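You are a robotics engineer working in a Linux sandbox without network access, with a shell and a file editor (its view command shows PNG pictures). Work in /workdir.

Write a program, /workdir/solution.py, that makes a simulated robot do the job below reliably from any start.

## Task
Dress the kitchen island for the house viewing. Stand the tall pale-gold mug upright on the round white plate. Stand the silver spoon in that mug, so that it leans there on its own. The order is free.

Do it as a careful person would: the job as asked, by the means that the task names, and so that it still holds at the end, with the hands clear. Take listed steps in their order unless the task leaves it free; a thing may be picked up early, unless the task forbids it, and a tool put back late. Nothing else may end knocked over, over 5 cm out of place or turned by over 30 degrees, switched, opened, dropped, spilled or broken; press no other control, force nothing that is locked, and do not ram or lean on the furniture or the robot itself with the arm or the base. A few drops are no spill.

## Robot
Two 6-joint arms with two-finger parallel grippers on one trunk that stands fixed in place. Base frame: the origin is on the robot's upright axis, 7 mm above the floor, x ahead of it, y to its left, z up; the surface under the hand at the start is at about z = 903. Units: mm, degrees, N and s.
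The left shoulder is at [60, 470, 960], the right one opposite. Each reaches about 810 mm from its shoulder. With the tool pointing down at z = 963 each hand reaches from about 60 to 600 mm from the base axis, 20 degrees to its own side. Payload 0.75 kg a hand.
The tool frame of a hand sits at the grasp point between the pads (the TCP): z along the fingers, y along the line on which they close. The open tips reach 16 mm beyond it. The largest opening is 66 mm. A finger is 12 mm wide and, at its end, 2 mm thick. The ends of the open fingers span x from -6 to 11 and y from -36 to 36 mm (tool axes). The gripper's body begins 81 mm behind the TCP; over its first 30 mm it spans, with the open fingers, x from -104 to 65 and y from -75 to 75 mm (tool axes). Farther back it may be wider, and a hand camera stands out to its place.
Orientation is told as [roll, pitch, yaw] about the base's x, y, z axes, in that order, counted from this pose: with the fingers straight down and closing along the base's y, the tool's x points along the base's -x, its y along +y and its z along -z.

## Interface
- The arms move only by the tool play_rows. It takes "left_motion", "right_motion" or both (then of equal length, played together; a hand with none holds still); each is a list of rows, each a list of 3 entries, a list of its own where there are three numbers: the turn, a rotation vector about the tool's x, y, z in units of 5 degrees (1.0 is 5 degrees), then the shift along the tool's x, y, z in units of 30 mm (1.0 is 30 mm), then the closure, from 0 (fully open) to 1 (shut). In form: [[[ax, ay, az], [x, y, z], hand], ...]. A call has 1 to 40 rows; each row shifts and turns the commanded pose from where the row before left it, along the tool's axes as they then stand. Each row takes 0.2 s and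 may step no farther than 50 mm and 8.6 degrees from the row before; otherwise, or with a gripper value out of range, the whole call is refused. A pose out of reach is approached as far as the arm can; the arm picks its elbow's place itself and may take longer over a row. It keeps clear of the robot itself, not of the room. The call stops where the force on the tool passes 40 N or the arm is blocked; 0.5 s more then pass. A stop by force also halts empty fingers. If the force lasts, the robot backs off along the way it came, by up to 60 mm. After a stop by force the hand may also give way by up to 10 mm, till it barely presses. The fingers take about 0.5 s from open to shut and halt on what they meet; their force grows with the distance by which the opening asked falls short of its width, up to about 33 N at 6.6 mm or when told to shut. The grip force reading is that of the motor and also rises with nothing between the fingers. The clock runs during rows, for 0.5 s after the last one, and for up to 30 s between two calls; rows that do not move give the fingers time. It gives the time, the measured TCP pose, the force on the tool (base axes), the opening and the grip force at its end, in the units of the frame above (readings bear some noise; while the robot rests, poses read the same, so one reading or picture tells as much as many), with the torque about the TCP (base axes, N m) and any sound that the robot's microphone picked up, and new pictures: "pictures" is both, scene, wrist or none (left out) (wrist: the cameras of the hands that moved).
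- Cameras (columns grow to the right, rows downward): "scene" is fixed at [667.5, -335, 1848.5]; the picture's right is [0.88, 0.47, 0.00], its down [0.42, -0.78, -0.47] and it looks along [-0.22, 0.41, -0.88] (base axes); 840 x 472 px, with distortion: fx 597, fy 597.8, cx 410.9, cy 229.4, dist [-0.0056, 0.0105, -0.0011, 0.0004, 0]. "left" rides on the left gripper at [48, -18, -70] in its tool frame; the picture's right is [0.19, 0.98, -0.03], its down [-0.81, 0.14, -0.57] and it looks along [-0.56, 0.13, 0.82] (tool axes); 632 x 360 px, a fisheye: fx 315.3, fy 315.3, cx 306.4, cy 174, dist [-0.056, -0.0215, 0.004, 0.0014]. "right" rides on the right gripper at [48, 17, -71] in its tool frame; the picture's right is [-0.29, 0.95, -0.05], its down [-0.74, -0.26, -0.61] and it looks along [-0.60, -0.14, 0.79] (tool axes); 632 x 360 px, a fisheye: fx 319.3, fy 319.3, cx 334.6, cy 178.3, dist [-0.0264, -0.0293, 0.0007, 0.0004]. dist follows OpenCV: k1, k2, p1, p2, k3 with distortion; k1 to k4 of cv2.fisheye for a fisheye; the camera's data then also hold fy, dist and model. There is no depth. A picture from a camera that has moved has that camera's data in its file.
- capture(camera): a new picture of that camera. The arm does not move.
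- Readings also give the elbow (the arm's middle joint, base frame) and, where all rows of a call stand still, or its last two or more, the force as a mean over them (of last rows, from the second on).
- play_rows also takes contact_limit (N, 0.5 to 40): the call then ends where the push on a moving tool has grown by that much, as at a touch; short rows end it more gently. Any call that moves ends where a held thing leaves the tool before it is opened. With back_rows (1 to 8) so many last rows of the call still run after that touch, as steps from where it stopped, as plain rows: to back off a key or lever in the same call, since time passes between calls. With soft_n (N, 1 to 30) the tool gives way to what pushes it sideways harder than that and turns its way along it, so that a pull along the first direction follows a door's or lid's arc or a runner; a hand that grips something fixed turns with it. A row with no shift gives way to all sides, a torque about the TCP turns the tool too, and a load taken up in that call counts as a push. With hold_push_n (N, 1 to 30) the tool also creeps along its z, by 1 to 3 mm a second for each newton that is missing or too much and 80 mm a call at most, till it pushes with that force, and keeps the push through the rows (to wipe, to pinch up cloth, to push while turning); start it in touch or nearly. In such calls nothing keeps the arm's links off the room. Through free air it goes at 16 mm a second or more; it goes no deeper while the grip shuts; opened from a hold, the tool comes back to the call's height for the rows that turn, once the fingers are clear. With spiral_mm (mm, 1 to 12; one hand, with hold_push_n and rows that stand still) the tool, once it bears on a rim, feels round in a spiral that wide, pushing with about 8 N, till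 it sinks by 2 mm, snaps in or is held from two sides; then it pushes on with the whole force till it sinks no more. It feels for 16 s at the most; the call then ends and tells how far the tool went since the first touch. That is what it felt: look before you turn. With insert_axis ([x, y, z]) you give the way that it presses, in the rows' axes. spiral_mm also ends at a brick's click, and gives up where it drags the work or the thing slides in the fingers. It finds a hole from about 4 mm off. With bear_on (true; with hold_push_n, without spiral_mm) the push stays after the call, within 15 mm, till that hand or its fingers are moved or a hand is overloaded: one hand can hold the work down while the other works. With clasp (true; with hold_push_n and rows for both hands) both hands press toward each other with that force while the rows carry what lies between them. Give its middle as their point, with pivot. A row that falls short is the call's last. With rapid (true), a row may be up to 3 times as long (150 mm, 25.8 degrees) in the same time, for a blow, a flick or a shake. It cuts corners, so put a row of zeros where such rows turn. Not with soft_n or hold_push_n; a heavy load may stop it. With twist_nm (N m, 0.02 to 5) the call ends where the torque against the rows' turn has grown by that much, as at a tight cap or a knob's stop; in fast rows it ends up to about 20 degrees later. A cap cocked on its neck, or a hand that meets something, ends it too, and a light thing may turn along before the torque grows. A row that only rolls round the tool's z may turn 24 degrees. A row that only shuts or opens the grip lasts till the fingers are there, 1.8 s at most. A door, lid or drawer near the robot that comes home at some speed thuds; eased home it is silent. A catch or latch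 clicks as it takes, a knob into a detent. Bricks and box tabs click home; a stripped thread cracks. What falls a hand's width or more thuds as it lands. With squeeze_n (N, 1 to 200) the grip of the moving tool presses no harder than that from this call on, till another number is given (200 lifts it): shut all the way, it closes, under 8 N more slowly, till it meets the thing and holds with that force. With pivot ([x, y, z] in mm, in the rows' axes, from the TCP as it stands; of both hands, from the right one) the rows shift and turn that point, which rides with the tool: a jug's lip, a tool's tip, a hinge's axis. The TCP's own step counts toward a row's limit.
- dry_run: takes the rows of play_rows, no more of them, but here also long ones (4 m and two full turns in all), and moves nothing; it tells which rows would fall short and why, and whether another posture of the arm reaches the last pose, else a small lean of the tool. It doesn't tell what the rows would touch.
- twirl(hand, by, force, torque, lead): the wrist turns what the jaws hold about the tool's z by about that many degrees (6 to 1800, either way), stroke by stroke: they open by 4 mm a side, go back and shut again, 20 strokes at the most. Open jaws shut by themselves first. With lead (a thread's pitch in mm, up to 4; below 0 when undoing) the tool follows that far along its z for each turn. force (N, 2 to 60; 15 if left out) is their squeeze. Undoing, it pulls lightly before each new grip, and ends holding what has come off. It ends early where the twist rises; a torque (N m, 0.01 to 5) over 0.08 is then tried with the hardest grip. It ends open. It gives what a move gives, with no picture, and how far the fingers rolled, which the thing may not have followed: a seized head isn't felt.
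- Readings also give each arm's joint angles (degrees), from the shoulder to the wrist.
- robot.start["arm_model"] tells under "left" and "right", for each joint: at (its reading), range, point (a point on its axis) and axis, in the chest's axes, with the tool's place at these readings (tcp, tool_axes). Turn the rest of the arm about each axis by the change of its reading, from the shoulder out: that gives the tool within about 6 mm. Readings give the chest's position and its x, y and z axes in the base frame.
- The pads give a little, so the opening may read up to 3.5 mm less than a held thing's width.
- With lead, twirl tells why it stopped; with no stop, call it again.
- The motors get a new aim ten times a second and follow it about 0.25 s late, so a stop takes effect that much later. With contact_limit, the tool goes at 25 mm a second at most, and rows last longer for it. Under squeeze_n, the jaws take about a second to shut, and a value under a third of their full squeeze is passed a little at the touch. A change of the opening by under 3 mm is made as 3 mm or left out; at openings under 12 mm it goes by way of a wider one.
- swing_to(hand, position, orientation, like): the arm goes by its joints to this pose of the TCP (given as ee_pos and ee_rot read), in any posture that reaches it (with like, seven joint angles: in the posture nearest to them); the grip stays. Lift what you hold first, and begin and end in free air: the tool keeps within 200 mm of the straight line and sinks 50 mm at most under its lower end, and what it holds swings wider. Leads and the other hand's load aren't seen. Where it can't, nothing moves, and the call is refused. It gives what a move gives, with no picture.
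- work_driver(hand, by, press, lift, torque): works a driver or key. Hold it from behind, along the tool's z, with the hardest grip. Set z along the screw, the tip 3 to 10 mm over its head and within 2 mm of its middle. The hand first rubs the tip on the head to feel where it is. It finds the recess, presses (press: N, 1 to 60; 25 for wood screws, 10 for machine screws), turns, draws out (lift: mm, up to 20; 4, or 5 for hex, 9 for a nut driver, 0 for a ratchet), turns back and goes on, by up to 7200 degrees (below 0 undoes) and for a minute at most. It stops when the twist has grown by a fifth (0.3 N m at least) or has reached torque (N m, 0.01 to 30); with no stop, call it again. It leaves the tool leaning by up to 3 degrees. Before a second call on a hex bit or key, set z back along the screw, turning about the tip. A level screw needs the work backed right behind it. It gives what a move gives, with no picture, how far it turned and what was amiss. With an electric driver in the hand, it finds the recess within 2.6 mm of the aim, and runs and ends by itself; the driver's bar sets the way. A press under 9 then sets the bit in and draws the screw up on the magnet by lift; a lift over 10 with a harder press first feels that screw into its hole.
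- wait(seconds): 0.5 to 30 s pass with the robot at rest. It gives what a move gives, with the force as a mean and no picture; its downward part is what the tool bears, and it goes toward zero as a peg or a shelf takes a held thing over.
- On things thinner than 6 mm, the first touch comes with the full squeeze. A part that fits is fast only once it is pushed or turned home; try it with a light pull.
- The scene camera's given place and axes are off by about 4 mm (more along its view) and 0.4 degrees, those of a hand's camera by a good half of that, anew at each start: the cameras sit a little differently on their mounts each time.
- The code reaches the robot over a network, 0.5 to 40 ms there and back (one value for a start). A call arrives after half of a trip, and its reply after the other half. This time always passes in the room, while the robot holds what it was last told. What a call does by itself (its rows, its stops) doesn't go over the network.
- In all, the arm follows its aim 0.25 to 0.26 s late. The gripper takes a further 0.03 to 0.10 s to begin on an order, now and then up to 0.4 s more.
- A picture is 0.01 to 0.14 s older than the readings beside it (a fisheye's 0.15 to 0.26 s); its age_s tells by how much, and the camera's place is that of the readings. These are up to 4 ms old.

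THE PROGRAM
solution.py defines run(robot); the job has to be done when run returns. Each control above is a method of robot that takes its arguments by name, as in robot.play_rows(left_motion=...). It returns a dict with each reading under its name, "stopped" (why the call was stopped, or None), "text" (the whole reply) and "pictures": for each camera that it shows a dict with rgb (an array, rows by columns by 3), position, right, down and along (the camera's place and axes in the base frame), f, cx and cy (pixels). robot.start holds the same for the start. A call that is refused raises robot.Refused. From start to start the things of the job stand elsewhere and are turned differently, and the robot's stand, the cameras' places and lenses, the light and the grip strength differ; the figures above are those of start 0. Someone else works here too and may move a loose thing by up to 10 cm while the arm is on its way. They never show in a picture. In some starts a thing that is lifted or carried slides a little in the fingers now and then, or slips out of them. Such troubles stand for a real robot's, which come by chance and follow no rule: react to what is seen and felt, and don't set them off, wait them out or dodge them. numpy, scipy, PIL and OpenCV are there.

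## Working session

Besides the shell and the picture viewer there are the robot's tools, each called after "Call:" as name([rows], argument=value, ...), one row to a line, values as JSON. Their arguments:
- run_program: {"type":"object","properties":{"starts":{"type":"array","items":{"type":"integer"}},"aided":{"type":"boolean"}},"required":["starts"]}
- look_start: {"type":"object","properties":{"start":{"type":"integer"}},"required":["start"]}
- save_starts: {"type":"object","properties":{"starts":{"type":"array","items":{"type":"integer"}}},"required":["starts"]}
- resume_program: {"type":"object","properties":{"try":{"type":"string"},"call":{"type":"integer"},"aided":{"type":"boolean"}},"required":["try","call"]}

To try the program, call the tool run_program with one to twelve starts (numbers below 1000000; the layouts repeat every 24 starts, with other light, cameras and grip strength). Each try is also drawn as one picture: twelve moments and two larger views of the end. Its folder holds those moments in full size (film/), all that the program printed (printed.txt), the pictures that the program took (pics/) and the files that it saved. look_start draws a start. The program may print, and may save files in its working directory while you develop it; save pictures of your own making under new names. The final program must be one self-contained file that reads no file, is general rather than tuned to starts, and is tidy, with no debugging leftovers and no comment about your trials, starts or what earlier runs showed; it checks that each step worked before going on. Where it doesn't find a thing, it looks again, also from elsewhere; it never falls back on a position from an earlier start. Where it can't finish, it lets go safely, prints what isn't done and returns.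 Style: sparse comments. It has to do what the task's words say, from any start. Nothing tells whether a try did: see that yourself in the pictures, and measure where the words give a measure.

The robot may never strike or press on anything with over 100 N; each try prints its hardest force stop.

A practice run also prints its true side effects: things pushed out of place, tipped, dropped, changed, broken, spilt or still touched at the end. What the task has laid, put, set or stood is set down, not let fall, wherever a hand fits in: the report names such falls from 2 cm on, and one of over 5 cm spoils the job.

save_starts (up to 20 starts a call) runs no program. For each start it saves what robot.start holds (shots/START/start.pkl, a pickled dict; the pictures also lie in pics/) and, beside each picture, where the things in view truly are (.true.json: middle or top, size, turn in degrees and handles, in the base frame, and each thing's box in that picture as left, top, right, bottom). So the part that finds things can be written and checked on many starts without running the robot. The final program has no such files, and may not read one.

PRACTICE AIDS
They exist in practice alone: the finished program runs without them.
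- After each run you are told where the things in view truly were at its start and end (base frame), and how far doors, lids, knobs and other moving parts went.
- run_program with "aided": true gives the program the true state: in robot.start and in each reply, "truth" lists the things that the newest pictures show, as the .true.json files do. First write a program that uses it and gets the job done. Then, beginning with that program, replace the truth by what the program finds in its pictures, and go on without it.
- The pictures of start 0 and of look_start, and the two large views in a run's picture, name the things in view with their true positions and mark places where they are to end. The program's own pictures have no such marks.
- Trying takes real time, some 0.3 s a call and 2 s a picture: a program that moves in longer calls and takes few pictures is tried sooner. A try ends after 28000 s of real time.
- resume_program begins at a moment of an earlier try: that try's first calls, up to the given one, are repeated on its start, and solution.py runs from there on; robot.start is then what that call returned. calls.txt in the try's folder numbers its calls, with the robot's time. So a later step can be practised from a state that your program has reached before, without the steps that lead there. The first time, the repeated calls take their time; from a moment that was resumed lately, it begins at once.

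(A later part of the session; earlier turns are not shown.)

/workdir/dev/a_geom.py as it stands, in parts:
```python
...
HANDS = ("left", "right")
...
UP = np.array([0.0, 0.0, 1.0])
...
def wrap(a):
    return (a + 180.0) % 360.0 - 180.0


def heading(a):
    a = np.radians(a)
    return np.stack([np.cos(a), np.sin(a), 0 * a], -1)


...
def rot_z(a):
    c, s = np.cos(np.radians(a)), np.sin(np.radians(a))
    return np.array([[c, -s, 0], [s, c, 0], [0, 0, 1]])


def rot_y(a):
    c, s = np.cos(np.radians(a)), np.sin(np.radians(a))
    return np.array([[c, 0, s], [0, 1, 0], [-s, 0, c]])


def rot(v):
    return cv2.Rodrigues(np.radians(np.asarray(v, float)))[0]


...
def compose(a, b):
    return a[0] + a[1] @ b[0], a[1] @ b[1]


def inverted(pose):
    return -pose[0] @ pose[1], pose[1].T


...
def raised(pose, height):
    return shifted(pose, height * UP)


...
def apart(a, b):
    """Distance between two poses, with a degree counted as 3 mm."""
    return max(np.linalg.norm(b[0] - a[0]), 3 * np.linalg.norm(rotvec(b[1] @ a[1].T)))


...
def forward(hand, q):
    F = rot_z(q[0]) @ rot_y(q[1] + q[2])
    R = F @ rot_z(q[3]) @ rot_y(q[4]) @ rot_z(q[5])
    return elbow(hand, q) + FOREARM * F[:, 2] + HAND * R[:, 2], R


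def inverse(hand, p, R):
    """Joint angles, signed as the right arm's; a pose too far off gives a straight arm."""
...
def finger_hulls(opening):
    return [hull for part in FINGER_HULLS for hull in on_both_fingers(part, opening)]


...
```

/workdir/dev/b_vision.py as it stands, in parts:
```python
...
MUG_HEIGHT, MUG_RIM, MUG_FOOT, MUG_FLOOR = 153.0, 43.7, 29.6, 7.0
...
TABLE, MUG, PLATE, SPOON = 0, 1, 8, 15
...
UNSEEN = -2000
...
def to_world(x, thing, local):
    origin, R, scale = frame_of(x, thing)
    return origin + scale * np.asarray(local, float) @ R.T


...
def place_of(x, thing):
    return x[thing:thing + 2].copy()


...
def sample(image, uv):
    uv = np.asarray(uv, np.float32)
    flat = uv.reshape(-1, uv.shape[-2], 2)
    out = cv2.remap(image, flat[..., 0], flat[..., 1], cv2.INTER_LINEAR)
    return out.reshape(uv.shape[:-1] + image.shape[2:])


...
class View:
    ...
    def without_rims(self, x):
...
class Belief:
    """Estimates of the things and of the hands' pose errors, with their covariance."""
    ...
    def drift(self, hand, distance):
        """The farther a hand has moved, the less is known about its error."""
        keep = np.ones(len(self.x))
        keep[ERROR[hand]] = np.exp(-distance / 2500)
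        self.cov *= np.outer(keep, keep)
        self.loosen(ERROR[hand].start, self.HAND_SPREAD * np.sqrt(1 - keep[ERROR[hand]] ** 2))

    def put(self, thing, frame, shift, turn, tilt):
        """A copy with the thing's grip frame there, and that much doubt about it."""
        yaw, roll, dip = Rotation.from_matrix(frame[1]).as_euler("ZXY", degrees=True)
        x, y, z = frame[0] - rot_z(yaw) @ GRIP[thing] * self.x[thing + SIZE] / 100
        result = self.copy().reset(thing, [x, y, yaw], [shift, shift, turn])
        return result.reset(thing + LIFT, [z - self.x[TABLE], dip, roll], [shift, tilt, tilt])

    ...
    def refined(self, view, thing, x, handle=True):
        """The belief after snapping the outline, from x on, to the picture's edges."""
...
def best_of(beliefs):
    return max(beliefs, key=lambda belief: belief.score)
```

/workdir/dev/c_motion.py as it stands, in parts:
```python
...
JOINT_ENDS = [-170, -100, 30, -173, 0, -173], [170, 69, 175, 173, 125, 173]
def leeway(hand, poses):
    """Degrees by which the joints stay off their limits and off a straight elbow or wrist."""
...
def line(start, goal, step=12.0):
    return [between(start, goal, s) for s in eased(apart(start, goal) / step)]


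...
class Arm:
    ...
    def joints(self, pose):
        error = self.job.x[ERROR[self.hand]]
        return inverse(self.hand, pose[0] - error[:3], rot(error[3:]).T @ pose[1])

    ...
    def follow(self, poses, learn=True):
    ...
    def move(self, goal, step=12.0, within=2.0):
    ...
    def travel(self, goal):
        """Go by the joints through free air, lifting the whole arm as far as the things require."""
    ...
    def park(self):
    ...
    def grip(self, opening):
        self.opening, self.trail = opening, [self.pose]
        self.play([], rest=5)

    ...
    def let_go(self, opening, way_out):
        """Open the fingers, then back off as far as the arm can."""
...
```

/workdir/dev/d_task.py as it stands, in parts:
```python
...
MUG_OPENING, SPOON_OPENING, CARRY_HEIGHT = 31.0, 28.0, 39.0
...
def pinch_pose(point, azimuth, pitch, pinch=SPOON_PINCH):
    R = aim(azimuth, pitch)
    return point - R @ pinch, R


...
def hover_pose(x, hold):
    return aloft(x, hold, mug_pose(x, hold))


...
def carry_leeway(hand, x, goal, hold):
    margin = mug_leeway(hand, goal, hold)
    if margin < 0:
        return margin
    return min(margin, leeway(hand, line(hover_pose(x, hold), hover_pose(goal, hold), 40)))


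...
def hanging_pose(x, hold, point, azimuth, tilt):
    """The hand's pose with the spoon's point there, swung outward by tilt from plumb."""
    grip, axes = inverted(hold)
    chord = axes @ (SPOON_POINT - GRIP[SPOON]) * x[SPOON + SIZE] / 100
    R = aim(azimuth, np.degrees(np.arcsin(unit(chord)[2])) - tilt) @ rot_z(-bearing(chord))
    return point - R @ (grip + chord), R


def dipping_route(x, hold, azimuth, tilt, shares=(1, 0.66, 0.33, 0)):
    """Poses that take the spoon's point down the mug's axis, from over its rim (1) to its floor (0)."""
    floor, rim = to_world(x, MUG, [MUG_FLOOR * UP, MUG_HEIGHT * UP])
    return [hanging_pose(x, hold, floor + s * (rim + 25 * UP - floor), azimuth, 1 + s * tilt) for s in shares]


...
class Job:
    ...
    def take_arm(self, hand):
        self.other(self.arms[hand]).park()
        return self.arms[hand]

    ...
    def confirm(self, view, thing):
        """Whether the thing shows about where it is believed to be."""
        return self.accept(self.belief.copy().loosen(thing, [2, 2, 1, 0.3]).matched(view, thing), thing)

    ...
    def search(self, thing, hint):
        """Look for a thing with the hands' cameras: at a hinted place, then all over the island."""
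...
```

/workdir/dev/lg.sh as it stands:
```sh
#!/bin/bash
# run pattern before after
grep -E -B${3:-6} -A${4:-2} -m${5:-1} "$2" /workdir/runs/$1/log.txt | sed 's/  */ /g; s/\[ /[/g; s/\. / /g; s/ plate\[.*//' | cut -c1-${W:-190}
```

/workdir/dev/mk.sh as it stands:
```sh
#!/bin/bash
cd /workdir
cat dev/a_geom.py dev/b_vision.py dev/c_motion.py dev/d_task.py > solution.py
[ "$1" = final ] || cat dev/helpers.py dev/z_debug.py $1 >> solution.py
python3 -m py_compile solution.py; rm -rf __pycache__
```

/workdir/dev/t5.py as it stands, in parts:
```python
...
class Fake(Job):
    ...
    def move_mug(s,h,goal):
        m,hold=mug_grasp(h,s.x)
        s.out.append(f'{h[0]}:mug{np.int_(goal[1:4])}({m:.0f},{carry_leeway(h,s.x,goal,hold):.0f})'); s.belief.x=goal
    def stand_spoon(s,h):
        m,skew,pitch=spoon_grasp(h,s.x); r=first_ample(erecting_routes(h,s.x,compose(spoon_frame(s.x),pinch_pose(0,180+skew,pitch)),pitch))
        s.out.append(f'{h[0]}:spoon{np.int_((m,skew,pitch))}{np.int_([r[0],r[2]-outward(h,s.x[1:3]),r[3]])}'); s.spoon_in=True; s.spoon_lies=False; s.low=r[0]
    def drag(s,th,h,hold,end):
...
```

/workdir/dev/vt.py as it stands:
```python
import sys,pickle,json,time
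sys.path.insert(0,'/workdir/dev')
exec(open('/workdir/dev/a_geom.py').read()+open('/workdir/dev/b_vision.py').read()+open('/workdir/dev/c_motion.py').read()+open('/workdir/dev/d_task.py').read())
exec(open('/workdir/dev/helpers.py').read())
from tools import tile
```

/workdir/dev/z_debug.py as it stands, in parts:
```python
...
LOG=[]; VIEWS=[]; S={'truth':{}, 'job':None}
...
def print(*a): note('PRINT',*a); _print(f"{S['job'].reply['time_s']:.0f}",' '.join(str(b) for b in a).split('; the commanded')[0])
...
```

```bash
cd /workdir && mkdir -p old/v23 && cp dev/[abcd]_*.py old/v23/ && python3 - <<'E'
import sys; sys.path.insert(0,'dev'); from ed import sub
sub('b',("""        guesses = [self.put(SPOON, (rim - radius * heading(yaw), rot_z(yaw + skew) @ rot_y(76)), 3, 0.1, 3)
                   for yaw in np.arange(0, 360, 10.0) for skew in (-12, 12)]
        view = view.without_rims(self.x)
        return best_of(guess.refined(view, SPOON, guess.x) for guess in guesses)
""","""        view, tries = view.without_rims(self.x), []
        for yaw, twist in product(range(0, 360, 10), range(0, 360, 60)):
            R = rot_z(yaw) @ rot_y(70) @ rot([twist, 0, 0]) @ rot_y(6)
            guess = self.put(SPOON, (rim - radius * heading(yaw) + R @ [21, 0, 3.5], R), 3, 0.1, 4)
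            tries.append(guess.refined(view, SPOON, guess.x))
        return best_of(tries)
"""),
("""        near = (np.linalg.norm(grid[..., :2] - place_of(x, MUG), axis=2) < 450) & (sample(self.free, uv) > 0.5)
""","""        centre, radius = (place_of(x, MUG), 450) if x[MUG] > UNSEEN + 1 else (place_of(x, PLATE), 800)
        near = (np.linalg.norm(grid[..., :2] - centre, axis=2) < radius) & (sample(self.free, uv) > 0.5)
"""))
sub('d',("""def spoon_stances(""","""def resting_pose(hand, x, hold, azimuth):
    \"\"\"The pose that brings the spoon's point nearest to the mug's floor, with the fingers off the rim.\"\"\"
    floor, rim = to_world(x, MUG, [MUG_FLOOR * UP, MUG_HEIGHT * UP])
    for lean in (-12, -8, -4, 1):
        p, R = hanging_pose(x, hold, floor + 0.8 * lean * heading(azimuth), azimuth, lean)
        if leeway(hand, [(p, R)]) > 0:
            break
    fingers = p + np.vstack(finger_hulls(SPOON_OPENING)) @ R.T - rim
    over_rim = abs(np.hypot(fingers[:, 0], fingers[:, 1]) - 42) < 8
    return raised((p, R), 2 - fingers[over_rim, 2].min(initial=2))


def spoon_stances("""),
("""        route = dipping_route(self.x, hold, azimuth, tilt, (1, 0.75, 0.5, 0.25, 0))
        for pose in route[:-1]:
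            arm.move(pose, 8, within=4)
        rest = compose(inverted(arm.pose), route[-1])
        self.confirm(self.view(arm.hand), MUG)
        end = compose(arm.pose, rest)
        fingers = np.vstack(finger_hulls(arm.width)) @ end[1].T + end[0]
        rim = to_world(self.x, MUG, MUG_HEIGHT * UP)
        clearance = fingers[np.linalg.norm(fingers[:, :2] - rim[:2], axis=1) < 50, 2].min(initial=2000) - rim[2]
        arm.follow(line(arm.pose, raised(end, max(2 - clearance, 0)), 4))
""","""        for pose in dipping_route(self.x, hold, azimuth, tilt, (1, 0.75, 0.5, 0.25)):
            arm.move(pose, 8, within=4)
        before = arm.pose
        self.confirm(self.view(arm.hand), MUG)
        arm.follow(line(arm.pose, resting_pose(arm.hand, self.x, hold, azimuth), 4))
"""))
E
cat > dev/t12.py <<'E'
from vt import *
x=Belief().x; x[1:3]=550,-100; x[0]=910
for lean in (-16,-12,-8,-4,1):
  for k in (0,.8):
   out=[]
   for pitch in (112,104,96):
    hold=pinch_pose(0,180,pitch); floor, rim = to_world(x, MUG, [MUG_FLOOR * UP, MUG_HEIGHT * UP])
    p,R=hanging_pose(x,hold,floor+k*lean*heading(0),0,lean)
    for op in (10,28,40):
        H=finger_hulls(op); P=np.vstack([np.linspace(h[:,None],h[None],9).reshape(-1,3) for h in H])
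        d=[]
        for Q in (np.vstack(H),P):
            f=p+Q@R.T-rim; d.append(int(2-f[abs(np.hypot(f[:,0],f[:,1])-41)<(8 if len(d)==0 else 4),2].min(initial=2)))
        out.append(d)
   print(lean,k,*out)
E
python3 dev/t12.py
```

```text
-16 0 [28, 27] [28, 28] [28, 28] [28, 28] [28, 28] [28, 28] [27, 27] [27, 27] [27, 27]
-16 0.8 [9, 9] [12, 12] [20, 14] [15, 16] [17, 17] [20, 19] [22, 22] [23, 23] [27, 23]
-12 0 [17, 9] [17, 13] [26, 23] [16, 16] [18, 18] [25, 23] [23, 23] [25, 24] [25, 25]
-12 0.8 [13, 12] [14, 13] [17, 15] [18, 18] [18, 18] [20, 19] [24, 23] [24, 24] [24, 24]
-8 0 [14, 13] [14, 14] [17, 15] [19, 19] [19, 19] [20, 20] [25, 25] [25, 25] [25, 25]
-8 0.8 [14, 14] [16, 15] [17, 16] [19, 19] [20, 20] [20, 20] [25, 25] [25, 25] [25, 25]
-4 0 [16, 16] [17, 17] [18, 17] [21, 21] [21, 21] [21, 21] [28, 28] [28, 28] [28, 28]
-4 0.8 [16, 16] [17, 17] [18, 18] [21, 21] [21, 21] [21, 22] [28, 28] [27, 28] [27, 27]
1 0 [19, 19] [20, 20] [20, 20] [24, 24] [24, 24] [23, 24] [30, 30] [30, 30] [27, 30]
1 0.8 [19, 19] [20, 20] [20, 20] [24, 24] [24, 24] [23, 24] [30, 31] [30, 30] [27, 30]
```

```bash
cd /workdir && python3 - <<'E'
import sys; sys.path.insert(0,'dev'); from ed import sub
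sub('d',("""        before = arm.pose
        self.confirm(self.view(arm.hand), MUG)
        arm.follow(""","""        spoon = compose(arm.pose, inverted(hold))
        self.confirm(self.view(arm.hand), MUG)
        hold = compose(inverted(spoon), arm.pose)
        arm.follow("""),
("arm.let_go(40, 50 * UP","arm.let_go(SPOON_OPENING + 4, 50 * UP"))
E
dev/mk.sh; sed -n 44,50p runs/034_start21/calls.txt | cut -c1-120
```

```text
44 148.3 s play_rows
45 153.3 s play_rows
46 161.9 s play_rows
47 164.0 s play_rows
48 164.1 s capture
49 170.8 s play_rows
50 170.9 s capture
```

Call:
resume_program(try="034_start21", call=47, aided=true)

```text
start 21: the program ran to its end; ended at 773 s after 247 calls; force stops 9, the hardest at 51 N; side effects: none; picture: runs/035_start21/film.png
truly, at the start (base frame, mm): latte mug middle [480.0, 66.0, 978.0], turned 92.0 degrees; side plate top [662.0, -141.0, 910.0], turned -171.0 degrees; spoon middle [494.0, -320.0, 913.0], turned 92.0 degrees; side plate middle [662.0, -141.0, 914.0], turned -171.0 degrees
truly, at the end (base frame, mm): latte mug middle [650.0, -130.0, 984.0], turned 147.0 degrees; side plate top [662.0, -141.0, 910.0], turned -171.0 degrees; spoon middle [678.0, -133.0, 1006.0], turned -174.0 degrees; gold mug top [664.0, -139.0, 917.0], turned 147.0 degrees
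truly, parts that move: middle island unit drawer slides from 0 (shut) to 475 (open) mm: 0 at the start, 0 to 0 on the way, 0 at the end; far island unit drawer slides from 0 (shut) to 475 (open) mm: 0 at the start, 0 to 0 on the way, 0 at the end
456 Setback: the right hand does not get to its place
773 Done.
t 772.6 calls 247 views 58
```

```bash
cd /workdir && grep -E "==|STOPPED|PRINT|grip|touch|state|held" runs/035_start21/log.txt | sed 's/  */ /g; s/\[ /[/g; s/\. / /g' | cut -c1-200
```

```text
[164.0 #2] == survey
[164.0 #3] state lies True in False off 366.5
[164.0 #3] == drag 1 left (array([-0.3, 10.2, 2.1]), array([[0 , 1 , 0 ],
[186.3 #14] touch None 5.9
[188.1 #15] grip left 0 9.4 30.6 mug[599 214 932] y139 t85 z864 spoon[494 -320 913] y92 t0 z904
[195.3 #18] grip left 28.0 28.3 0.0 mug[613 225 932] y163 t85 z864 spoon[494 -320 913] y92 t0 z904
[200.2 #19] == survey
[207.1 #21] state lies True in False off 345.6
[207.1 #21] == move_mug left [562.1 184.8 91.9 96.8 0 ]
[229.9 #29] grip left 31.0 30.9 0.0 mug[613 225 932] y163 t85 z864 spoon[494 -320 913] y92 t0 z904
[235.9 #33] grip left 0 5.6 31.2 mug[613 222 936] y166 t83 z871 spoon[494 -320 913] y92 t0 z904
[252.7 #43] held mug [578.1 166.6 91.9 97 21.9 12.4 -16 ] true [580 163 90 96.1 908 21 0 ] hold [-94.2 22 57.7] [16.2 -12.8 2.1] point [599.1 149.3 940.4] centre [579 182.7 1006.7] target [663.1 -139.
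[255.6 #46] held mug [561.4 179.4 89.5 96.9 26.8 1.3 0.8] true [561.3 177 91 96.1 921 2 0 ] hold [-93.8 21.7 65.4] [-0.9 -1.5 0.8] point [560.2 177.3 925.9] centre [561.3 197.4 1000.1] target [663.5 -
[257.2 #49] held mug [563.4 187.1 92 96.9 37.9 0.5 0.5] true [563.9 185 93 96.1 934 1 0 ] hold [-94.1 21.9 65.8] [-0.3 -0.3 -0.3] point [562.6 186.3 936.2] centre [562.6 205.4 1010.6] target [663.5 -1
[266.2 #55] touch None 6.8
[267.9 #56] grip left 31.0 31.5 0.0 mug[562 202 978] y93 t0 z904 spoon[494 -320 913] y92 t0 z904
[272.9 #57] == survey
[295.5 #62] state lies True in False off 342.8
[295.5 #62] == move_mug left [457.1 114.8 138.7 97.4 0 ]
[321.1 #70] grip left 31.0 30.9 0.1 mug[562 202 978] y93 t0 z904 spoon[494 -320 913] y92 t0 z904
[327.1 #74] grip left 0 9.6 31.0 mug[563 202 978] y93 t1 z903 spoon[494 -320 913] y92 t0 z904
[338.6 #81] held mug [455 108.8 138.4 97.4 33.7 -0.6 2.6] true [456.4 106 138 96.1 932 3 0 ] hold [1.3 1.8 8.5] [-2.7 0.4 0.1] point [451.4 106.2 932.8] centre [440.5 120.6 1007.9] target [662.7 -140 
[350.1 #89] touch None 0.1
[351.9 #90] grip left 31.0 30.6 0.0 mug[448 124 978] y138 t0 z904 spoon[494 -320 913] y92 t0 z904
[356.8 #91] == survey
[384.8 #97] state lies True in False off 324.1
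[396.2 #98] == move_mug right [662.3 -138.9 138.5 97.6 6.5]
[422.3 #108] grip right 31.0 30.9 0.1 mug[448 124 978] y138 t0 z904 spoon[494 -320 913] y92 t0 z904
[429.2 #113] grip right 0 10.0 31.4 mug[448 124 978] y137 t1 z903 spoon[494 -320 913] y92 t0 z904
[435.0 #117] STOPPED stopped in row 3 (right hand): the force on the tool passed its limit at 40 N (the readings are from after the stop); the commanded pose is now the measured one
[436.6 #118] STOPPED stopped in row 3 (right hand): the force on the tool passed its limit at 40 N (the readings are from after the stop); the commanded pose is now the measured one
[437.6 #119] STOPPED stopped in row 3 (right hand): the force on the tool passed its limit at 40 N (the readings are from after the stop); the commanded pose is now the measured one
[438.7 #120] STOPPED stopped in row 3 (right hand): the force on the tool passed its limit at 40 N (the readings are from after the stop); the commanded pose is now the measured one
[439.8 #121] STOPPED stopped in row 3 (right hand): the force on the tool passed its limit at 40 N (the readings are from after the stop); the commanded pose is now the measured one
[440.9 #122] STOPPED stopped in row 6 (right hand): the force on the tool passed its limit at 40 N (the readings are from after the stop); the commanded pose is now the measured one
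[442.5 #123] STOPPED stopped in row 8 (right hand): the force on the tool passed its limit at 49 N (the readings are from after the stop); the commanded pose is now the measured one
[444.5 #124] STOPPED stopped in row 11 (right hand): the force on the tool passed its limit at 51 N (the readings are from after the stop); the commanded pose is now the measured one
[447.2 #125] STOPPED stopped in row 10 (right hand): the force on the tool passed its limit at 50 N (the readings are from after the stop); the commanded pose is now the measured one
[451.4 #126] grip right 31.0 30.8 0.0 mug[462 112 983] y130 t11 z898 spoon[494 -320 913] y92 t0 z904
[456.4 #127] PRINT Setback: the right hand does not get to its place
[456.4 #127] == survey
[483.9 #134] state lies True in False off 314.6
[495.4 #135] == move_mug right [661.8 -138 107.7 97.8 6.5]
[523.3 #146] grip right 31.0 30.8 0.1 mug[446 110 978] y132 t0 z904 spoon[494 -320 913] y92 t0 z904
[529.3 #150] grip right 0 9.8 31.1 mug[445 110 978] y131 t0 z904 spoon[494 -320 913] y92 t0 z904
[545.2 #158] held mug [661.4 -140.8 107.6 97.8 31.7 -2.5 0.6] true [659.3 -143.2 107 96.1 933 3 0 ] hold [3 3.9 10.9] [-0.2 2.5 0 ] point [659.2 -137.1 927.7] centre [655.3 -122.4 1003.8] target [663.
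[552.3 #163] touch None 13.4
[554.0 #164] grip right 31.0 30.7 0.0 mug[660 -120 987] y103 t4 z908 spoon[494 -320 913] y92 t0 z904
[559.0 #165] == survey
[583.6 #171] state lies True in False off 43.1
[583.6 #171] == move_mug right [662.7 -140.3 150.2 97.7 6.5]
[608.2 #179] grip right 31.0 30.7 0.1 mug[606 -117 984] y151 t0 z910 spoon[494 -320 913] y92 t0 z904
[615.0 #184] grip right 0 9.8 30.7 mug[608 -118 984] y151 t0 z910 spoon[494 -320 913] y92 t0 z904
[621.1 #190] held mug [664.8 -141.1 150.9 97.7 37.4 -3.1 0.2] true [663.6 -142 150 96.1 934 3 0 ] hold [0.6 6.4 7 ] [-0.4 2.9 -1 ] point [660.2 -138.9 932.5] centre [647.7 -131.6 1008.6] target [662.9
[633.6 #199] touch None -1.2
[635.4 #200] grip right 31.0 30.6 0.1 mug[650 -131 984] y148 t0 z910 spoon[494 -320 913] y92 t0 z904
[640.3 #201] == survey
[661.8 #206] state lies True in False off 3.1
[661.8 #206] == stand_spoon right
[695.8 #220] touch None 4.8
[697.6 #221] grip right 0 8.5 31.1 mug[650 -131 984] y148 t0 z910 spoon[498 -320 913] y93 t5 z902
[714.0 #227] held spoon [483.7 -253.8 -166.6 94.1 301 107 1.2] true [651 -237.5 9 93.5 1092 108 0 ] hold [-3.8 -1.8 10.6] [0.4 -2.9 -1.6] point [606.4 -227.2 1084.5] centre [583.9 -230.7 1174.5] targe
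[719.5 #230] held spoon [559.9 -176.6 -165.7 93.6 304.6 103.1 0.9] true [713 -139.3 14 93.5 1087 102 0 ] hold [-1.5 -15.4 19.1] [0.2 1 -0.6] point [673.3 -149.8 1087 ] centre [657.1 -152.4 1177.8] tar
[721.8 #233] held spoon [551 -164.6 -166.8 93.2 301.3 104.5 0.1] true [705 -129.3 14 93.5 1084 104 0 ] hold [0.1 -16.9 19.4] [-0.1 -0.3 0.3] point [666.8 -137.7 1084.7] centre [648.8 -141.7 1174.7] ta
[737.1 #240] grip right 32.0 31.6 0.1 mug[649 -129 984] y147 t2 z908 spoon[677 -132 1007] y-171 t74 z914
[741.5 #241] == survey
[763.1 #246] state lies False in True off 2.8
[772.6 #247] PRINT Done.
```

View /workdir/runs/035_start21/film.png

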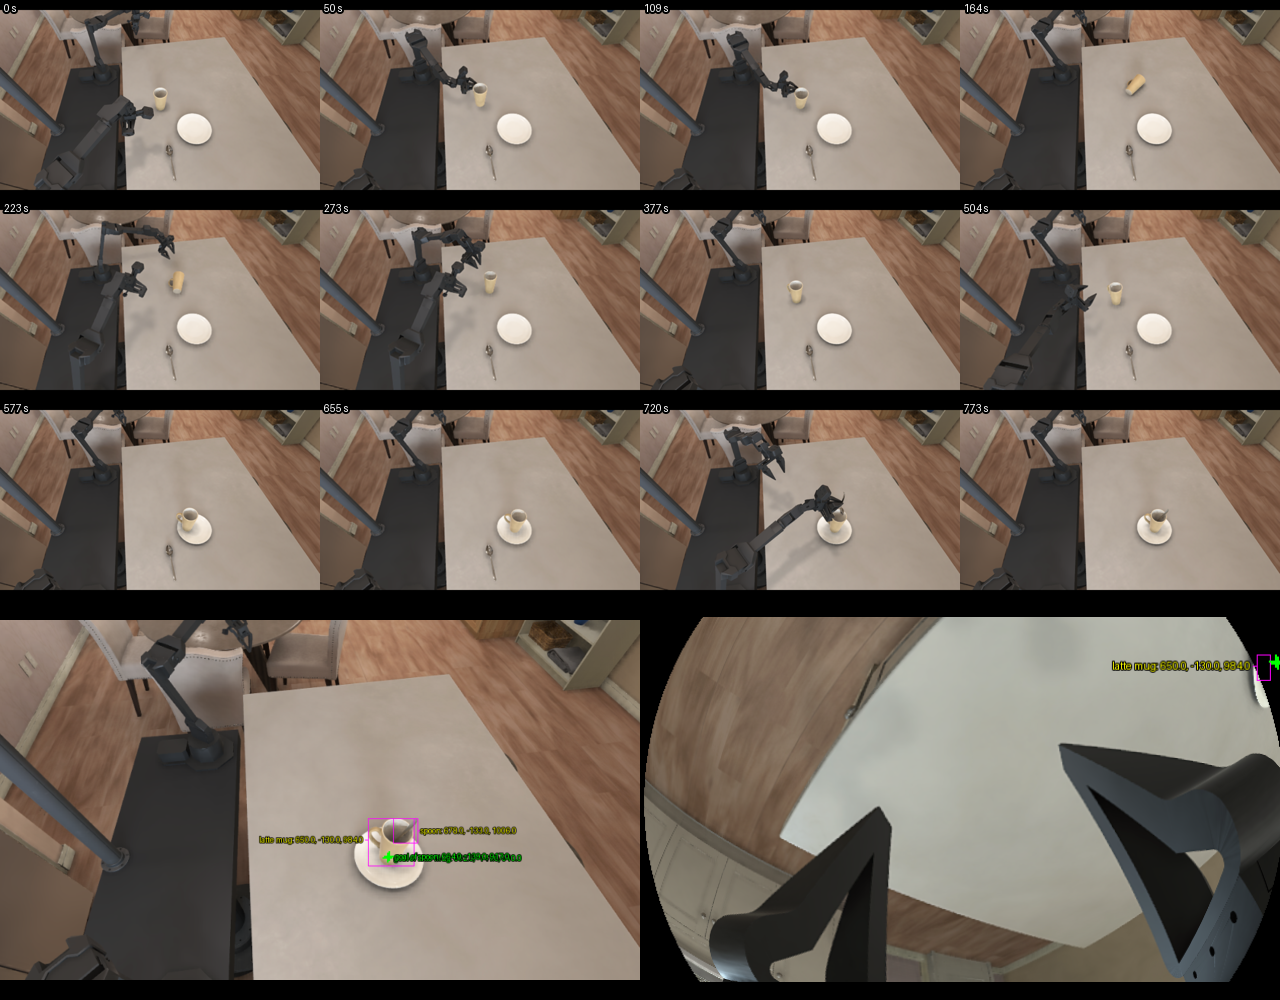

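```bash
cd /workdir && W=230 dev/lg.sh 035_start21 "#113\] grip" 3 17 | grep -v STOPPED; echo; W=230 dev/lg.sh 035_start21 "#164\] grip" 16 3 | grep -v -E "view|fit|sight"; sed -n 160,174p runs/035_start21/calls.txt | tr '\n' ';'
```

```text
[425.2 #111] view 27 right take_mug mug[448 124 978] y138 t0 z904 spoon[494 -320 913] y92 t0 z904
[425.2 #111] fit mug 0.81 OK [460 113.4 137.5 97.7 0 0 0 ] tab 900.0 err [-1.4 1.4 -0.5 1.6] hand [11.8 -6.4 -9.7 -1 1.4 -3.9]
[427.5 #112] follow right 7 [402.4 157.9 999.6] miss [-0.2 1.6 1 ] [0.2 -0.1 -0 ] F [-11.8 -26.8 -4.2] w 30.9 q [66 43 51 -27 28 31] mug[449 125 978] y137 t1 z903 spoon[494 -320 913] y92 t0 z904
[429.2 #113] grip right 0 10.0 31.4 mug[448 124 978] y137 t1 z903 spoon[494 -320 913] y92 t0 z904
[431.9 #114] follow right 10 [402.4 157.9 1038.6] miss [-0.5 -0.4 -23.3] [-1.2 1.3 -0.5] F [-6.4 -14.6 -11.8] w 10.0 q [66 43 47 -23 34 27] mug[445 122 992] y137 t4 z916 spoon[494 -320 913] y92 t0 z904
[433.9 #115] follow right 6 [402.4 157.9 1038.6] miss [-0.3 0.6 -7.9] [-1 0.6 -0.2] F [-3.3 -5.8 -9.7] w 10.0 q [66 43 44 -22 36 25] mug[446 123 1008] y137 t3 z931 spoon[494 -320 913] y92 t0 z904
[435.0 #116] follow right 2 [402.4 157.9 1038.6] miss [0.2 2.5 -6.4] [-0.4 0.3 0.3] F [13.7 33.8 0.4] w 10.0 q [66 43 44 -22 35 25] mug[447 126 1009] y138 t2 z933 spoon[494 -320 913] y92 t0 z904
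[451.4 #126] grip right 31.0 30.8 0.0 mug[462 112 983] y130 t11 z898 spoon[494 -320 913] y92 t0 z904
[456.4 #127] follow right 21 [349.5 50.9 1027 ] miss [2.4 -1.4 30.9] [3.1 -1.9 0.5] F [8.1 19.8 1 ] w 30.8 q [65 14 90 -38 16 44] mug[446 110 978] y132 t0 z904 spoon[494 -320 913] y92 t0 z904
[456.4 #127] PRINT Setback: the right hand does not get to its place
[456.4 #127] == survey
[466.1 #129] follow left 42 [270 690 1150.] miss [1.5 1 19.9] [2.7 -3.7 -0.6] F [-5.9 -6.4 -7.9] w 65.7 q [49 -15 86 -5 95 24]

[539.3 #154] follow right 11 [518 40.3 1037.4] miss [-0.1 0.8 -0.5] [0.5 -0 -0.1] F [15 23.4 -6.3] w 9.8 q [55 32 70 -64 22 71] mug[550 -9 1013] y118 t3 z936 spoon[494 -320 913] y92 t0 z904
[542.2 #155] follow right 11 [575.4 -15.3 1037.2] miss [-0.7 -0.1 -0.3] [0 0.2 0.3] F [1.6 4.3 -5.2] w 9.8 q [48 31 70 -62 21 68] mug[600 -69 1013] y113 t2 z936 spoon[494 -320 913] y92 t0 z904
[545.2 #156] follow right 11 [632.9 -70.9 1037 ] miss [1.8 0.4 -2.5] [-0 0.4 -0.1] F [-17.3 -17.1 -3.1] w 9.8 q [41 34 66 -57 21 63] mug[654 -126 1010] y107 t2 z933 spoon[494 -320 913] y92 t0 z904
[545.2 #158] held mug [661.4 -140.8 107.6 97.8 31.7 -2.5 0.6] true [659.3 -143.2 107 96.1 933 3 0 ] hold [3 3.9 10.9] [-0.2 2.5 0 ] point [659.2 -137.1 927.7] centre [655.3 -122.4 1003.8] target [663.1 -139.5] tab 899.2
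[546.9 #159] follow right 2 [636.4 -68.6 1031 ] miss [2 -0.3 0.3] [0.4 0.1 -0.4] F [-15.2 -16.5 -1.3] w 9.8 q [41 35 65 -60 22 64] mug[657 -127 1009] y107 t0 z935 spoon[494 -320 913] y92 t0 z904
[548.3 #160] follow right 3 [636.4 -68.6 1027 ] miss [1.7 0.8 2.6] [0.2 -0.3 0.2] F [9.9 9.8 -2.2] w 9.8 q [41 35 66 -62 21 65] mug[658 -125 1008] y107 t0 z933 spoon[494 -320 913] y92 t0 z904
[549.6 #161] follow right 3 [636.4 -68.6 1023 ] miss [1.4 -0.2 3.7] [0.3 -0.7 -0.2] F [10.3 9.2 -0.9] w 9.8 q [41 35 66 -65 21 69] mug[658 -127 1005] y107 t1 z931 spoon[494 -320 913] y92 t0 z904
[551.0 #162] follow right 3 [636.4 -68.6 1019 ] miss [0.6 0.8 5 ] [0 -0.5 0.3] F [-3.4 -3.5 0.6] w 9.8 q [41 35 67 -65 21 68] mug[657 -126 1003] y107 t1 z928 spoon[494 -320 913] y92 t0 z904
[552.3 #163] follow right 3 [636.4 -68.6 1015 ] miss [1.2 1.4 7.4] [0.2 -0.7 0.3] F [1.6 2.6 3.1] w 9.8 q [41 35 67 -66 21 70] mug[658 -125 1001] y107 t1 z927 spoon[494 -320 913] y92 t0 z904
[552.3 #163] touch None 13.4
[554.0 #164] grip right 31.0 30.7 0.0 mug[660 -120 987] y103 t4 z908 spoon[494 -320 913] y92 t0 z904
[559.0 #165] follow right 21 [533.1 -101 1020.7] miss [-0.2 2.6 11.5] [0.2 -1.9 1.1] F [12.2 10.9 -4.7] w 30.7 q [47 16 98 -100 24 106] mug[606 -117 984] y151 t0 z910 spoon[494 -320 913] y92 t0 z904
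[559.0 #165] == survey
[568.8 #167] follow left 42 [270 690 1150.] miss [-0.1 4.2 9.2] [1.3 -2.9 -0.3] F [-6 -10.5 -12 ] w 65.7 q [50 -15 88 -5 95 24]
160 429.2 s play_rows;161 431.9 s play_rows;162 433.9 s play_rows;163 435.0 s play_rows;164 436.6 s play_rows;165 437.6 s play_rows;166 438.7 s play_rows;167 439.8 s play_rows;168 440.9 s play_rows;169 442.5 s play_rows;170 444.5 s play_rows;171 447.2 s play_rows;172 449.7 s play_rows;173 451.4 s play_rows;174 456.4 s play_rows;
```

```bash
cd /workdir && python3 - <<'E'
import sys; sys.path.insert(0,'dev'); from ed import sub
sub('t5.py',("""({m:.0f},{carry_leeway(h,s.x,goal,hold):.0f})')""","""({m:.0f},{carry_leeway(h,s.x,goal,hold):.0f})e{[int(inverse(h,*hover_pose(y,hold))[2]) for y in (s.x,goal)]}')"""),
("""r[3]])}')""","""r[3]])}e{[int(min(inverse(h,*p)[2] for p in P)) for P in (r[1][0],dipping_route(s.x,pinch_pose(0,180,pitch),r[2],r[3]))]}')"""))
E
OMP_NUM_THREADS=1 python3 dev/t5.py | sed 's/  */ /g; s/\[ /[/g'
```

```text
0 l:mug[469 154 91](16,18)e[125, 118] r:spoon[31 0 112][9 15 28]e[65, 47] l:mug[704 94 91](33,16)e[118, 53] 1.7
1 l:mug[474 147 92](27,29)e[116, 115] r:spoon[36 0 112][9 15 28]e[70, 51] l:mug[678 77 92](35,20)e[115, 57] 0.5
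2 l:mug[550 12 110](30,18)e[66, 55] r:mug[709 -213 102](15,8)e[52, 66] r:spoon[37 0 112][8 14 10]e[71, 59] 0.2
3 l:mug[543 -58 89](35,19)e[109, 55] r:spoon[54 0 112][8 -15 10]e[95, 77] 0.0
4 l:mug[427 181 97](27,30)e[123, 123] r:spoon[9 0 112][9 15 28]e[44, 46] l:mug[706 101 97](34,11)e[123, 48] 1.6
5 l:mug[492 105 130](18,22)e[103, 71] r:mug[690 -100 106](12,8)e[53, 45] r:spoon[43 0 112][9 -15 28]e[77, 55] 1.0
6 l:mug[430 168 91](20,22)e[124, 124] r:spoon[31 0 112][9 14 28]e[66, 53] l:mug[651 78 91](31,27)e[124, 66] 1.3
7 l:mug[455 147 93](30,34)e[117, 117] r:spoon[38 0 112][9 14 28]e[73, 54] l:mug[660 70 93](37,24)e[117, 61] 0.4
8 l:mug[451 70 111](38,37)e[100, 88] r:mug[681 -72 111](11,9)e[47, 46] r:spoon[49 0 112][9 -15 28]e[87, 53] 0.3
9 l:mug[429 157 135](28,17)e[113, 91] r:mug[663 -58 111](7,8)e[44, 44] r:spoon[45 0 112][9 -15 28]e[81, 54] 3.3
10 l:mug[493 -49 85](20,21)e[100, 71] r:mug[684 -83 109](12,9)e[48, 46] r:spoon[44 0 112][9 -15 28]e[78, 54] 2.7
11 l:mug[484 107 129](17,22)e[104, 76] r:mug[687 -128 105](14,13)e[52, 55] r:spoon[45 0 112][9 -15 10]e[82, 53] 1.0
12 l:mug[598 -5 88](25,22)e[111, 59] r:spoon[45 0 112][8 -15 10]e[81, 55] 0.0
13 l:mug[690 448 79](25,8)e[117, 82] l:spoon[11 0 104][13 -30 10]e[46, 73] 0.0
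14 l:mug[636 -32 73](28,6)e[114, 43] r:spoon[48 0 112][9 -15 28]e[85, 58] 0.1
15 l:mug[618 3 86](16,17)e[99, 56] r:spoon[30 0 112][9 15 28]e[65, 54] 0.1
16 l:mug[618 -4 84](15,15)e[106, 55] r:spoon[46 0 112][9 -15 28]e[80, 55] 0.1
17 l:mug[478 57 114](41,35)e[90, 78] r:mug[696 -119 106](14,11)e[51, 47] r:spoon[38 0 112][9 -15 28]e[72, 56] 0.3
18 l:mug[505 35 106](31,34)e[89, 76] r:mug[678 -226 98](9,11)e[46, 76] r:spoon[50 0 112][8 -15 10]e[89, 73] 0.2
19 l:mug[490 92 133](28,16)e[109, 65] r:mug[657 -130 109](11,11)e[53, 61] r:spoon[49 0 112][8 -15 10]e[88, 59] 0.3
20 l:mug[495 31 111](38,34)e[96, 71] r:mug[672 -92 111](10,8)e[47, 45] r:spoon[48 0 112][9 -15 28]e[84, 59] 0.5
21 l:mug[480 45 112](42,36)e[95, 78] r:mug[662 -141 104](11,12)e[48, 59] r:spoon[49 0 112][8 -15 10]e[88, 64] 0.1
22 l:mug[535 78 94](23,24)e[118, 91] r:spoon[12 0 112][10 15 10]e[47, 47] 0.0
23 l:mug[578 -5 96](33,22)e[103, 59] r:spoon[9 0 112][8 -30 10]e[43, 45] 0.0
```

```bash
cd /workdir && cat > dev/t13.py <<'E'
import re,glob,sys,numpy as np
A=lambda s: np.array(s.split(),float)
for f in sorted(sum([glob.glob(f'runs/{r}/log.txt') for r in sys.argv[1:]],[])):
    L=open(f).read().split('\n'); mode=None
    for i,l in enumerate(L):
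        if '== ' in l: mode=l.split('== ')[1].split()[0]
        if ' touch ' in l and mode=='move_mug':
            seq=[]; k=i-1
            while 'follow' in L[k]:
                m=re.search(r'\d+ \[([^\]]*)\] miss \[([^\]]*)\].*F \[([^\]]*)\].*q \[([^\]]*)\].*mug\[([^\]]*)\] y\S+ t(\d+) z(\d+)',L[k])
                if m: seq.insert(0,(A(m[1])[2],A(m[2])[2],A(m[3])[2],A(m[4])[2],A(m[5])[2],int(m[6])))
                k-=1
            m=re.search(r'mug\[([^\]]*)\] y\S+ t(\d+)',L[i+2]) if i+2<len(L) else None
            if not seq or not m: continue
            z=A(m[1])[2]; s=np.array(seq)
            print(f[5:8]+f[14:-8],'q',int(s[-1,3]),'end',l.split()[-1],' '.join(f'{a[1]:.0f}/{a[2]-np.median(s[1:,2]):.0f}/{a[4]-z:.0f}' for a in s[-7:]),'t',int(s[-1,5]))
E
python3 dev/t13.py '01[6-9]*' '02[0-2]*' '035*'
```

```text
0220 q 134 end -3.1 -1/0/15 -1/-1/11 -2/-1/6 -0/0/4 -0/0/1 3/3/0 7/4/1 t 0
0220 q 63 end 1.5 -2/-2/12 1/1/11 -0/0/6 1/0/4 0/-1/0 4/-0/0 8/2/0 t 1
02213 q 88 end -3.3 -1/0/14 -1/-0/9 -1/-1/6 -0/1/3 1/2/0 3/-0/0 7/2/0 t 3
0223 q 59 end -2.0 2/-3/18 1/-2/13 0/1/8 2/-1/6 1/1/1 4/1/0 8/3/0 t 1
0228 q 81 end 2.1 1/-1/16 -0/0/12 -0/-2/7 1/-0/4 1/1/0 4/3/0 8/7/0 t 1
0228 q 49 end 0.3 2/-1/21 2/0/17 1/-1/12 1/-1/8 1/0/4 3/0/2 6/2/1 t 1
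03521 q 56 end 6.8 2/2/16 1/0/12 -2/-8/5 1/-5/3 1/3/0 5/5/0 t 0
03521 q 76 end 0.1 -1/1/16 -1/-0/12 -0/-0/8 0/0/5 -1/-1/0 3/0/0 6/5/0 t 2
03521 q 67 end 13.4 0/-1/25 3/-2/24 4/-1/21 5/1/19 7/3/17 t 1
03521 q 82 end -1.2 0/-0/14 -0/-2/9 -0/1/6 0/-1/2 2/0/0 5/2/0 9/2/0 t 2
```

```bash
cd /workdir && python3 - <<'E'
import sys; sys.path.insert(0,'dev'); from ed import sub
sub('c',("""    straight = q[:, 4] < 28
""","""    margins[:, 2] = np.minimum(margins[:, 2], 0.45 * margins[:, 2])
    straight = q[:, 4] < 28
"""))
sub('d',("for tilt in (10, 28):","for tilt in (10, 19, 28):"),
("yield leeway(hand, dipping_route(x, hold, azimuth, tilt)), azimuth, tilt","yield leeway(hand, dipping_route(x, hold, azimuth, tilt)) + 2, azimuth, tilt"))
E
OMP_NUM_THREADS=1 python3 dev/t5.py | sed 's/  */ /g; s/\[ /[/g'
```

```text
0 l:mug[434 154 91](10,16)e[125, 122] r:spoon[16 0 112][11 15 19]e[65, 57] l:mug[704 94 83](15,8)e[122, 55] 3.0
1 l:mug[474 147 92](16,19)e[116, 115] r:spoon[18 0 112][8 -15 19]e[70, 51] l:mug[678 77 92](17,9)e[115, 57] 0.7
2 l:mug[515 12 110](13,12)e[66, 63] r:mug[709 -213 102](10,8)e[60, 66] r:spoon[18 0 112][10 14 10]e[71, 59] 0.4
3 l:mug[543 -58 89](20,8)e[109, 55] r:spoon[29 0 112][8 -15 10]e[95, 77] 0.0
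4 l:mug[427 146 97](13,19)e[123, 117] r:spoon[9 0 118][9 15 19]e[48, 55] l:mug[699 104 89](19,9)e[117, 56] 4.1
5 l:mug[492 -69 85](18,12)e[103, 64] r:mug[690 -100 109](9,6)e[57, 49] r:spoon[21 0 112][10 -15 19]e[77, 55] 3.2
6 l:mug[430 168 91](11,15)e[124, 124] r:spoon[16 0 112][9 -15 19]e[66, 53] l:mug[651 78 91](14,13)e[124, 66] 1.7
7 l:mug[455 147 93](16,18)e[117, 117] r:spoon[19 0 112][9 14 19]e[73, 54] l:mug[660 70 93](17,11)e[117, 61] 0.6
8 l:mug[451 140 136](24,16)e[100, 81] r:mug[674 -76 112](7,7)e[53, 51] r:spoon[26 0 112][11 -15 19]e[87, 57] 3.5
9 l:mug[429 -17 90](17,23)e[113, 87] r:mug[663 -58 114](6,6)e[51, 49] r:spoon[23 0 112][10 -15 19]e[81, 54] 3.3
10 l:mug[493 20 105](20,17)e[100, 74] r:mug[684 -83 113](7,6)e[53, 51] r:spoon[22 0 112][9 -15 19]e[78, 54] 3.1
11 l:mug[519 72 129](17,9)e[104, 57] r:mug[687 -128 105](10,8)e[60, 55] r:spoon[23 0 112][9 -15 10]e[82, 53] 1.3
12 l:mug[598 -5 88](17,10)e[111, 59] r:spoon[23 0 112][8 -15 10]e[81, 55] 0.0
13 l:mug[690 448 79](15,8)e[117, 82] l:spoon[10 0 96][11 -30 10]e[54, 78] 0.0
14 l:mug[636 -32 73](16,3)e[114, 43] r:spoon[25 0 112][11 -15 19]e[85, 58] 0.1
15 l:mug[618 3 86](16,9)e[99, 56] r:spoon[15 0 112][9 -15 19]e[64, 54] 0.1
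16 l:mug[618 -4 84](15,9)e[106, 55] r:spoon[23 0 112][10 -15 19]e[80, 55] 0.1
17 l:mug[443 -12 94](24,21)e[90, 82] r:mug[696 -119 110](8,7)e[54, 53] r:spoon[19 0 112][10 -15 19]e[72, 56] 2.8
18 l:mug[505 0 106](24,13)e[89, 65] r:mug[678 -226 98](9,9)e[56, 70] r:spoon[27 0 112][10 -15 10]e[89, 73] 0.4
19 l:mug[490 92 133](19,11)e[109, 65] r:mug[657 -130 109](9,9)e[61, 68] r:spoon[26 0 112][10 -15 10]e[88, 59] 0.3
20 l:mug[425 136 136](25,13)e[96, 83] r:mug[672 -92 112](9,8)e[56, 55] r:spoon[24 0 112][12 -15 19]e[84, 59] 1.9
21 l:mug[480 45 112](26,19)e[95, 78] r:mug[662 -141 104](8,9)e[55, 66] r:spoon[26 0 112][10 -15 10]e[88, 64] 0.1
22 l:mug[535 78 94](14,23)e[118, 91] r:spoon[10 0 118][8 15 19]e[51, 52] 0.1
23 l:mug[578 -5 96](22,10)e[103, 59] r:spoon[8 0 118][8 -15 10]e[46, 53] 0.0
```

```bash
cd /workdir && cat > dev/t14.py <<'E'
import re,glob,sys,numpy as np,collections
A=lambda s: np.array(s.split(),float)
D=collections.defaultdict(list)
for f in sorted(sum([glob.glob(f'runs/{r}/log.txt') for r in sys.argv[1:]],[])):
    for l in open(f):
        m=re.search(r'follow (\w+) .*F \[([^\]]*)\].*q \[([^\]]*)\]',l)
        if m:
            F,q=A(m[2]),A(m[3])
            if q[2]<75: D[int(f[14:-8]),m[1][0]].append(abs(F[:2]@[np.cos(np.radians(q[0])),np.sin(np.radians(q[0]))])*np.sin(np.radians(q[2]+.5-11.3)/2))
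for k in sorted(D):
    if len(D[k])>8: c=np.sort(D[k])[-2]; print(k,len(D[k]),round(c,1),'q3@40N',round(11.3+2*np.degrees(np.arcsin(c/38))),end=' | ')
E
python3 dev/t14.py '0[123]*'
```

```text
(0, 'l') 28 10.3 q3@40N 43 | (0, 'r') 47 10.5 q3@40N 43 | (2, 'l') 23 12.4 q3@40N 49 | (2, 'r') 123 11.3 q3@40N 46 | (3, 'l') 43 11.5 q3@40N 46 | (3, 'r') 27 10.1 q3@40N 42 | (8, 'l') 15 9.6 q3@40N 40 | (8, 'r') 74 11.1 q3@40N 45 | (12, 'l') 9 11.4 q3@40N 46 | (13, 'l') 108 11.4 q3@40N 46 | (17, 'r') 34 11.6 q3@40N 47 | (20, 'r') 10 7.3 q3@40N 33 | (21, 'l') 45 14.0 q3@40N 55 | (21, 'r') 60 13.7 q3@40N 54 | (26, 'r') 66 9.1 q3@40N 39 | (41, 'r') 24 8.3 q3@40N 36 | (42, 'r') 22 11.2 q3@40N 45 | 
```

```bash
cd /workdir && sed "s/mode=='move_mug'/mode=='stand_spoon'/; s#/{a\[4\]-z:.0f}##" dev/t13.py > /tmp/t13b.py && python3 /tmp/t13b.py '022*' '029*' '033*' '035*' | awk 'NR%2==1' | head -20; grep -h " touch " runs/0[123]*/log.txt | awk '{printf "%d ", $NF}'
```

```text
0220 q 73 end 8.3 -0/0 -3/-2 -1/0 -1/-0 2/2 6/10 t 0
02213 q 54 end 7.8 -1/1 -2/-3 2/-3 1/-0 2/6 6/0 10/11 t 0
0223 q 99 end -2.1 -1/-0 -0/-0 0/0 -1/-1 -0/2 4/9 8/16 t 0
0228 q 82 end 6.6 0/-3 0/-1 1/-1 2/-1 1/1 5/8 9/12 t 0
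03521 q 93 end 4.8 7/-6 -4/-1 -3/-1 -4/-0 -1/0 3/12 7/16 t 0
0 15 0 6 -2 5 14 4 1 21 20 4 15 12 -3 -1 6 18 23 0 8 -2 0 8 8 8 3 8 13 12 26 28 20 -4 -5 -7 -3 -3 2 19 20 17 18 20 2 9 1 2 6 -1 -2 -4 0 3 7 -3 0 2 5 2 0 0 2 5 7 10 9 -7 -7 -2 1 5 3 -1 4 6 4 6 5 5 14 16 11 20 0 -1 4 1 0 5 -3 -3 3 11 17 18 24 19 23 18 2 4 0 -1 0 -3 8 1 -3 4 7 4 -2 -2 2 0 3 6 5 5 4 2 3 6 6 8 1 1 -1 -4 1 1 2 2 0 6 3 3 10 12 15 18 6 6 -2 2 6 1 1 -7 13 11 6 14 14 20 5 4 1 3 -2 2 9 0 9 9 7 8 7 8 10 7 11 0 2 2 3 1 1 0 4 5 6 0 13 -1 4 
```

```bash
cd /workdir && python3 - <<'E'
import sys; sys.path.insert(0,'dev'); from ed import sub
sub('c',("""def swept(hand, poses):""","""def rocked(path, limit):
    \"\"\"A joint path that rocks where the elbow is straighter than the limit.

    There the friction of a shoulder and an elbow that turn in opposite senses reads as a hard push.
    \"\"\"
    for a, b in zip(path, path[1:]):
        step = wrap(b - a)
        if min(a[2], b[2]) < limit and step[1] * step[2] < 0:
            strokes = 2 * int(abs(step[2]) + 1)
            for i in range(strokes):
                yield from [a + step * (i + 0.5) / strokes - ROCK * (-1) ** i] * 2
        yield b


def swept(hand, poses):"""),
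("""

def leeway(""","""ROCK = np.array([0, 0.25, 0.4, 0, 0, 0])


def leeway("""),
("self.learnt = np.zeros((2, 6))\n","self.learnt = self.unladen = np.zeros((2, 6))\n        self.rock_below = 42\n"),
("[2] < 52","[2] < 62"),
("""    def follow(self, poses, learn=True):
        self.job.belief.drift(self.hand, apart(self.pose, poses[-1]))
        self.trail += poses
        q = inverse(self.hand, *self.reading)
        lag, orders = wrap(q - inverse(self.hand, *self.order)), []
        for pose in poses:
            goal = np.clip(self.joints(pose), *JOINT_ENDS)
""","""    def steer(self, poses, learn):
        q = inverse(self.hand, *self.reading)
        lag, orders = wrap(q - inverse(self.hand, *self.order)), []
        for goal in rocked([q] + [np.clip(self.joints(pose), *JOINT_ENDS) for pose in poses], self.rock_below):
"""),
("""    def move(self, goal, step=12.0, within=2.0):
        for _ in range(4):
            with suppress(Strain):
                self.follow(line(self.pose, goal, step))
""","""    def follow(self, poses, learn=True):
        self.job.belief.drift(self.hand, apart(self.pose, poses[-1]))
        self.trail += poses
        for _ in range(2):
            with suppress(Strain):
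                return self.steer(poses, learn)
            self.rock_below = max(self.rock_below, inverse(self.hand, *self.reading)[2] + 7)
            poses = poses[np.argmin([apart(self.pose, pose) for pose in poses]):]
            poses = line(self.pose, poses[0], 6) + poses[1:]
        self.steer(poses, learn)

    def move(self, goal, step=12.0, within=2.0):
        for _ in range(4):
            self.follow(line(self.pose, goal, step))
"""),
("""    def grip(self, opening):
""","""    def grip(self, opening):
        self.learnt = self.unladen = self.learnt if self.opening else self.unladen
"""),
("""        forces = []
        for height in np.arange(18, -beyond - 1, -4):
            self.follow(line(raised(goal, height + 4), raised(goal, height), 3), learn=False)
            forces.append(self.job.reply[self.hand + "_wrist_force"][2])
            stall = self.pose[0][2] - goal[0][2] - height
            if stall > 3 and stall + 0.6 * (forces[-1] - np.median(forces)) > firmness:
                return
""","""        forces, heights = [], [np.inf, np.inf]
        for level in range(18, -beyond - 12, -4):
            self.follow(line(raised(goal, level + 4), raised(goal, level), 3), learn=False)
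            forces.append(self.job.reply[self.hand + "_wrist_force"][2])
            heights.append(self.pose[0][2] - goal[0][2])
            support = heights[-1] - level + 0.6 * (forces[-1] - np.median(forces))
            doubt = 0.7 * max(heights[-1] - 0.4 * beyond, 0) + 3 * max(heights[-3] - heights[-1] - 3, 0)
            if support > firmness + min(doubt, 14) or heights[-1] < -beyond:
                return
"""))
E
cat > dev/x7.py <<'E'
def _run(robot):
    j=Job(robot); S['job']=j
    for hand in HANDS:
      arm=j.take_arm(hand); arm.park()
      P=lambda q3,q2: forward(hand,np.array([0,q2,q3,0,30,0.]))
      arm.travel(P(70,20))
      for rb in (42,None):
        for q3,q2 in ((38,37),(70,20)):
            t=j.reply['time_s']; n=S['n']
            try: arm.follow(line(arm.pose,P(q3,q2),8))
            except Setback as e: print('fail',str(e)[:60])
            print(hand,q3,round(j.reply['time_s']-t),S['n']-n,arm.pose[0]-P(q3,q2)[0],round(arm.rock_below),sum('STOPPED' in l for l in LOG))
E
dev/mk.sh dev/x7.py; grep -n -B2 -A3 "^ROCK" dev/c_motion.py
```

```text
6-JOINT_HIGH = np.array([130, 66, 168, 150, 121, 166])
7-JOINT_ENDS = [-170, -100, 30, -173, 0, -173], [170, 69, 175, 173, 125, 173]
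8:ROCK = np.array([0, 0.25, 0.4, 0, 0, 0])
9-
10-
11-def leeway(hand, poses):
```

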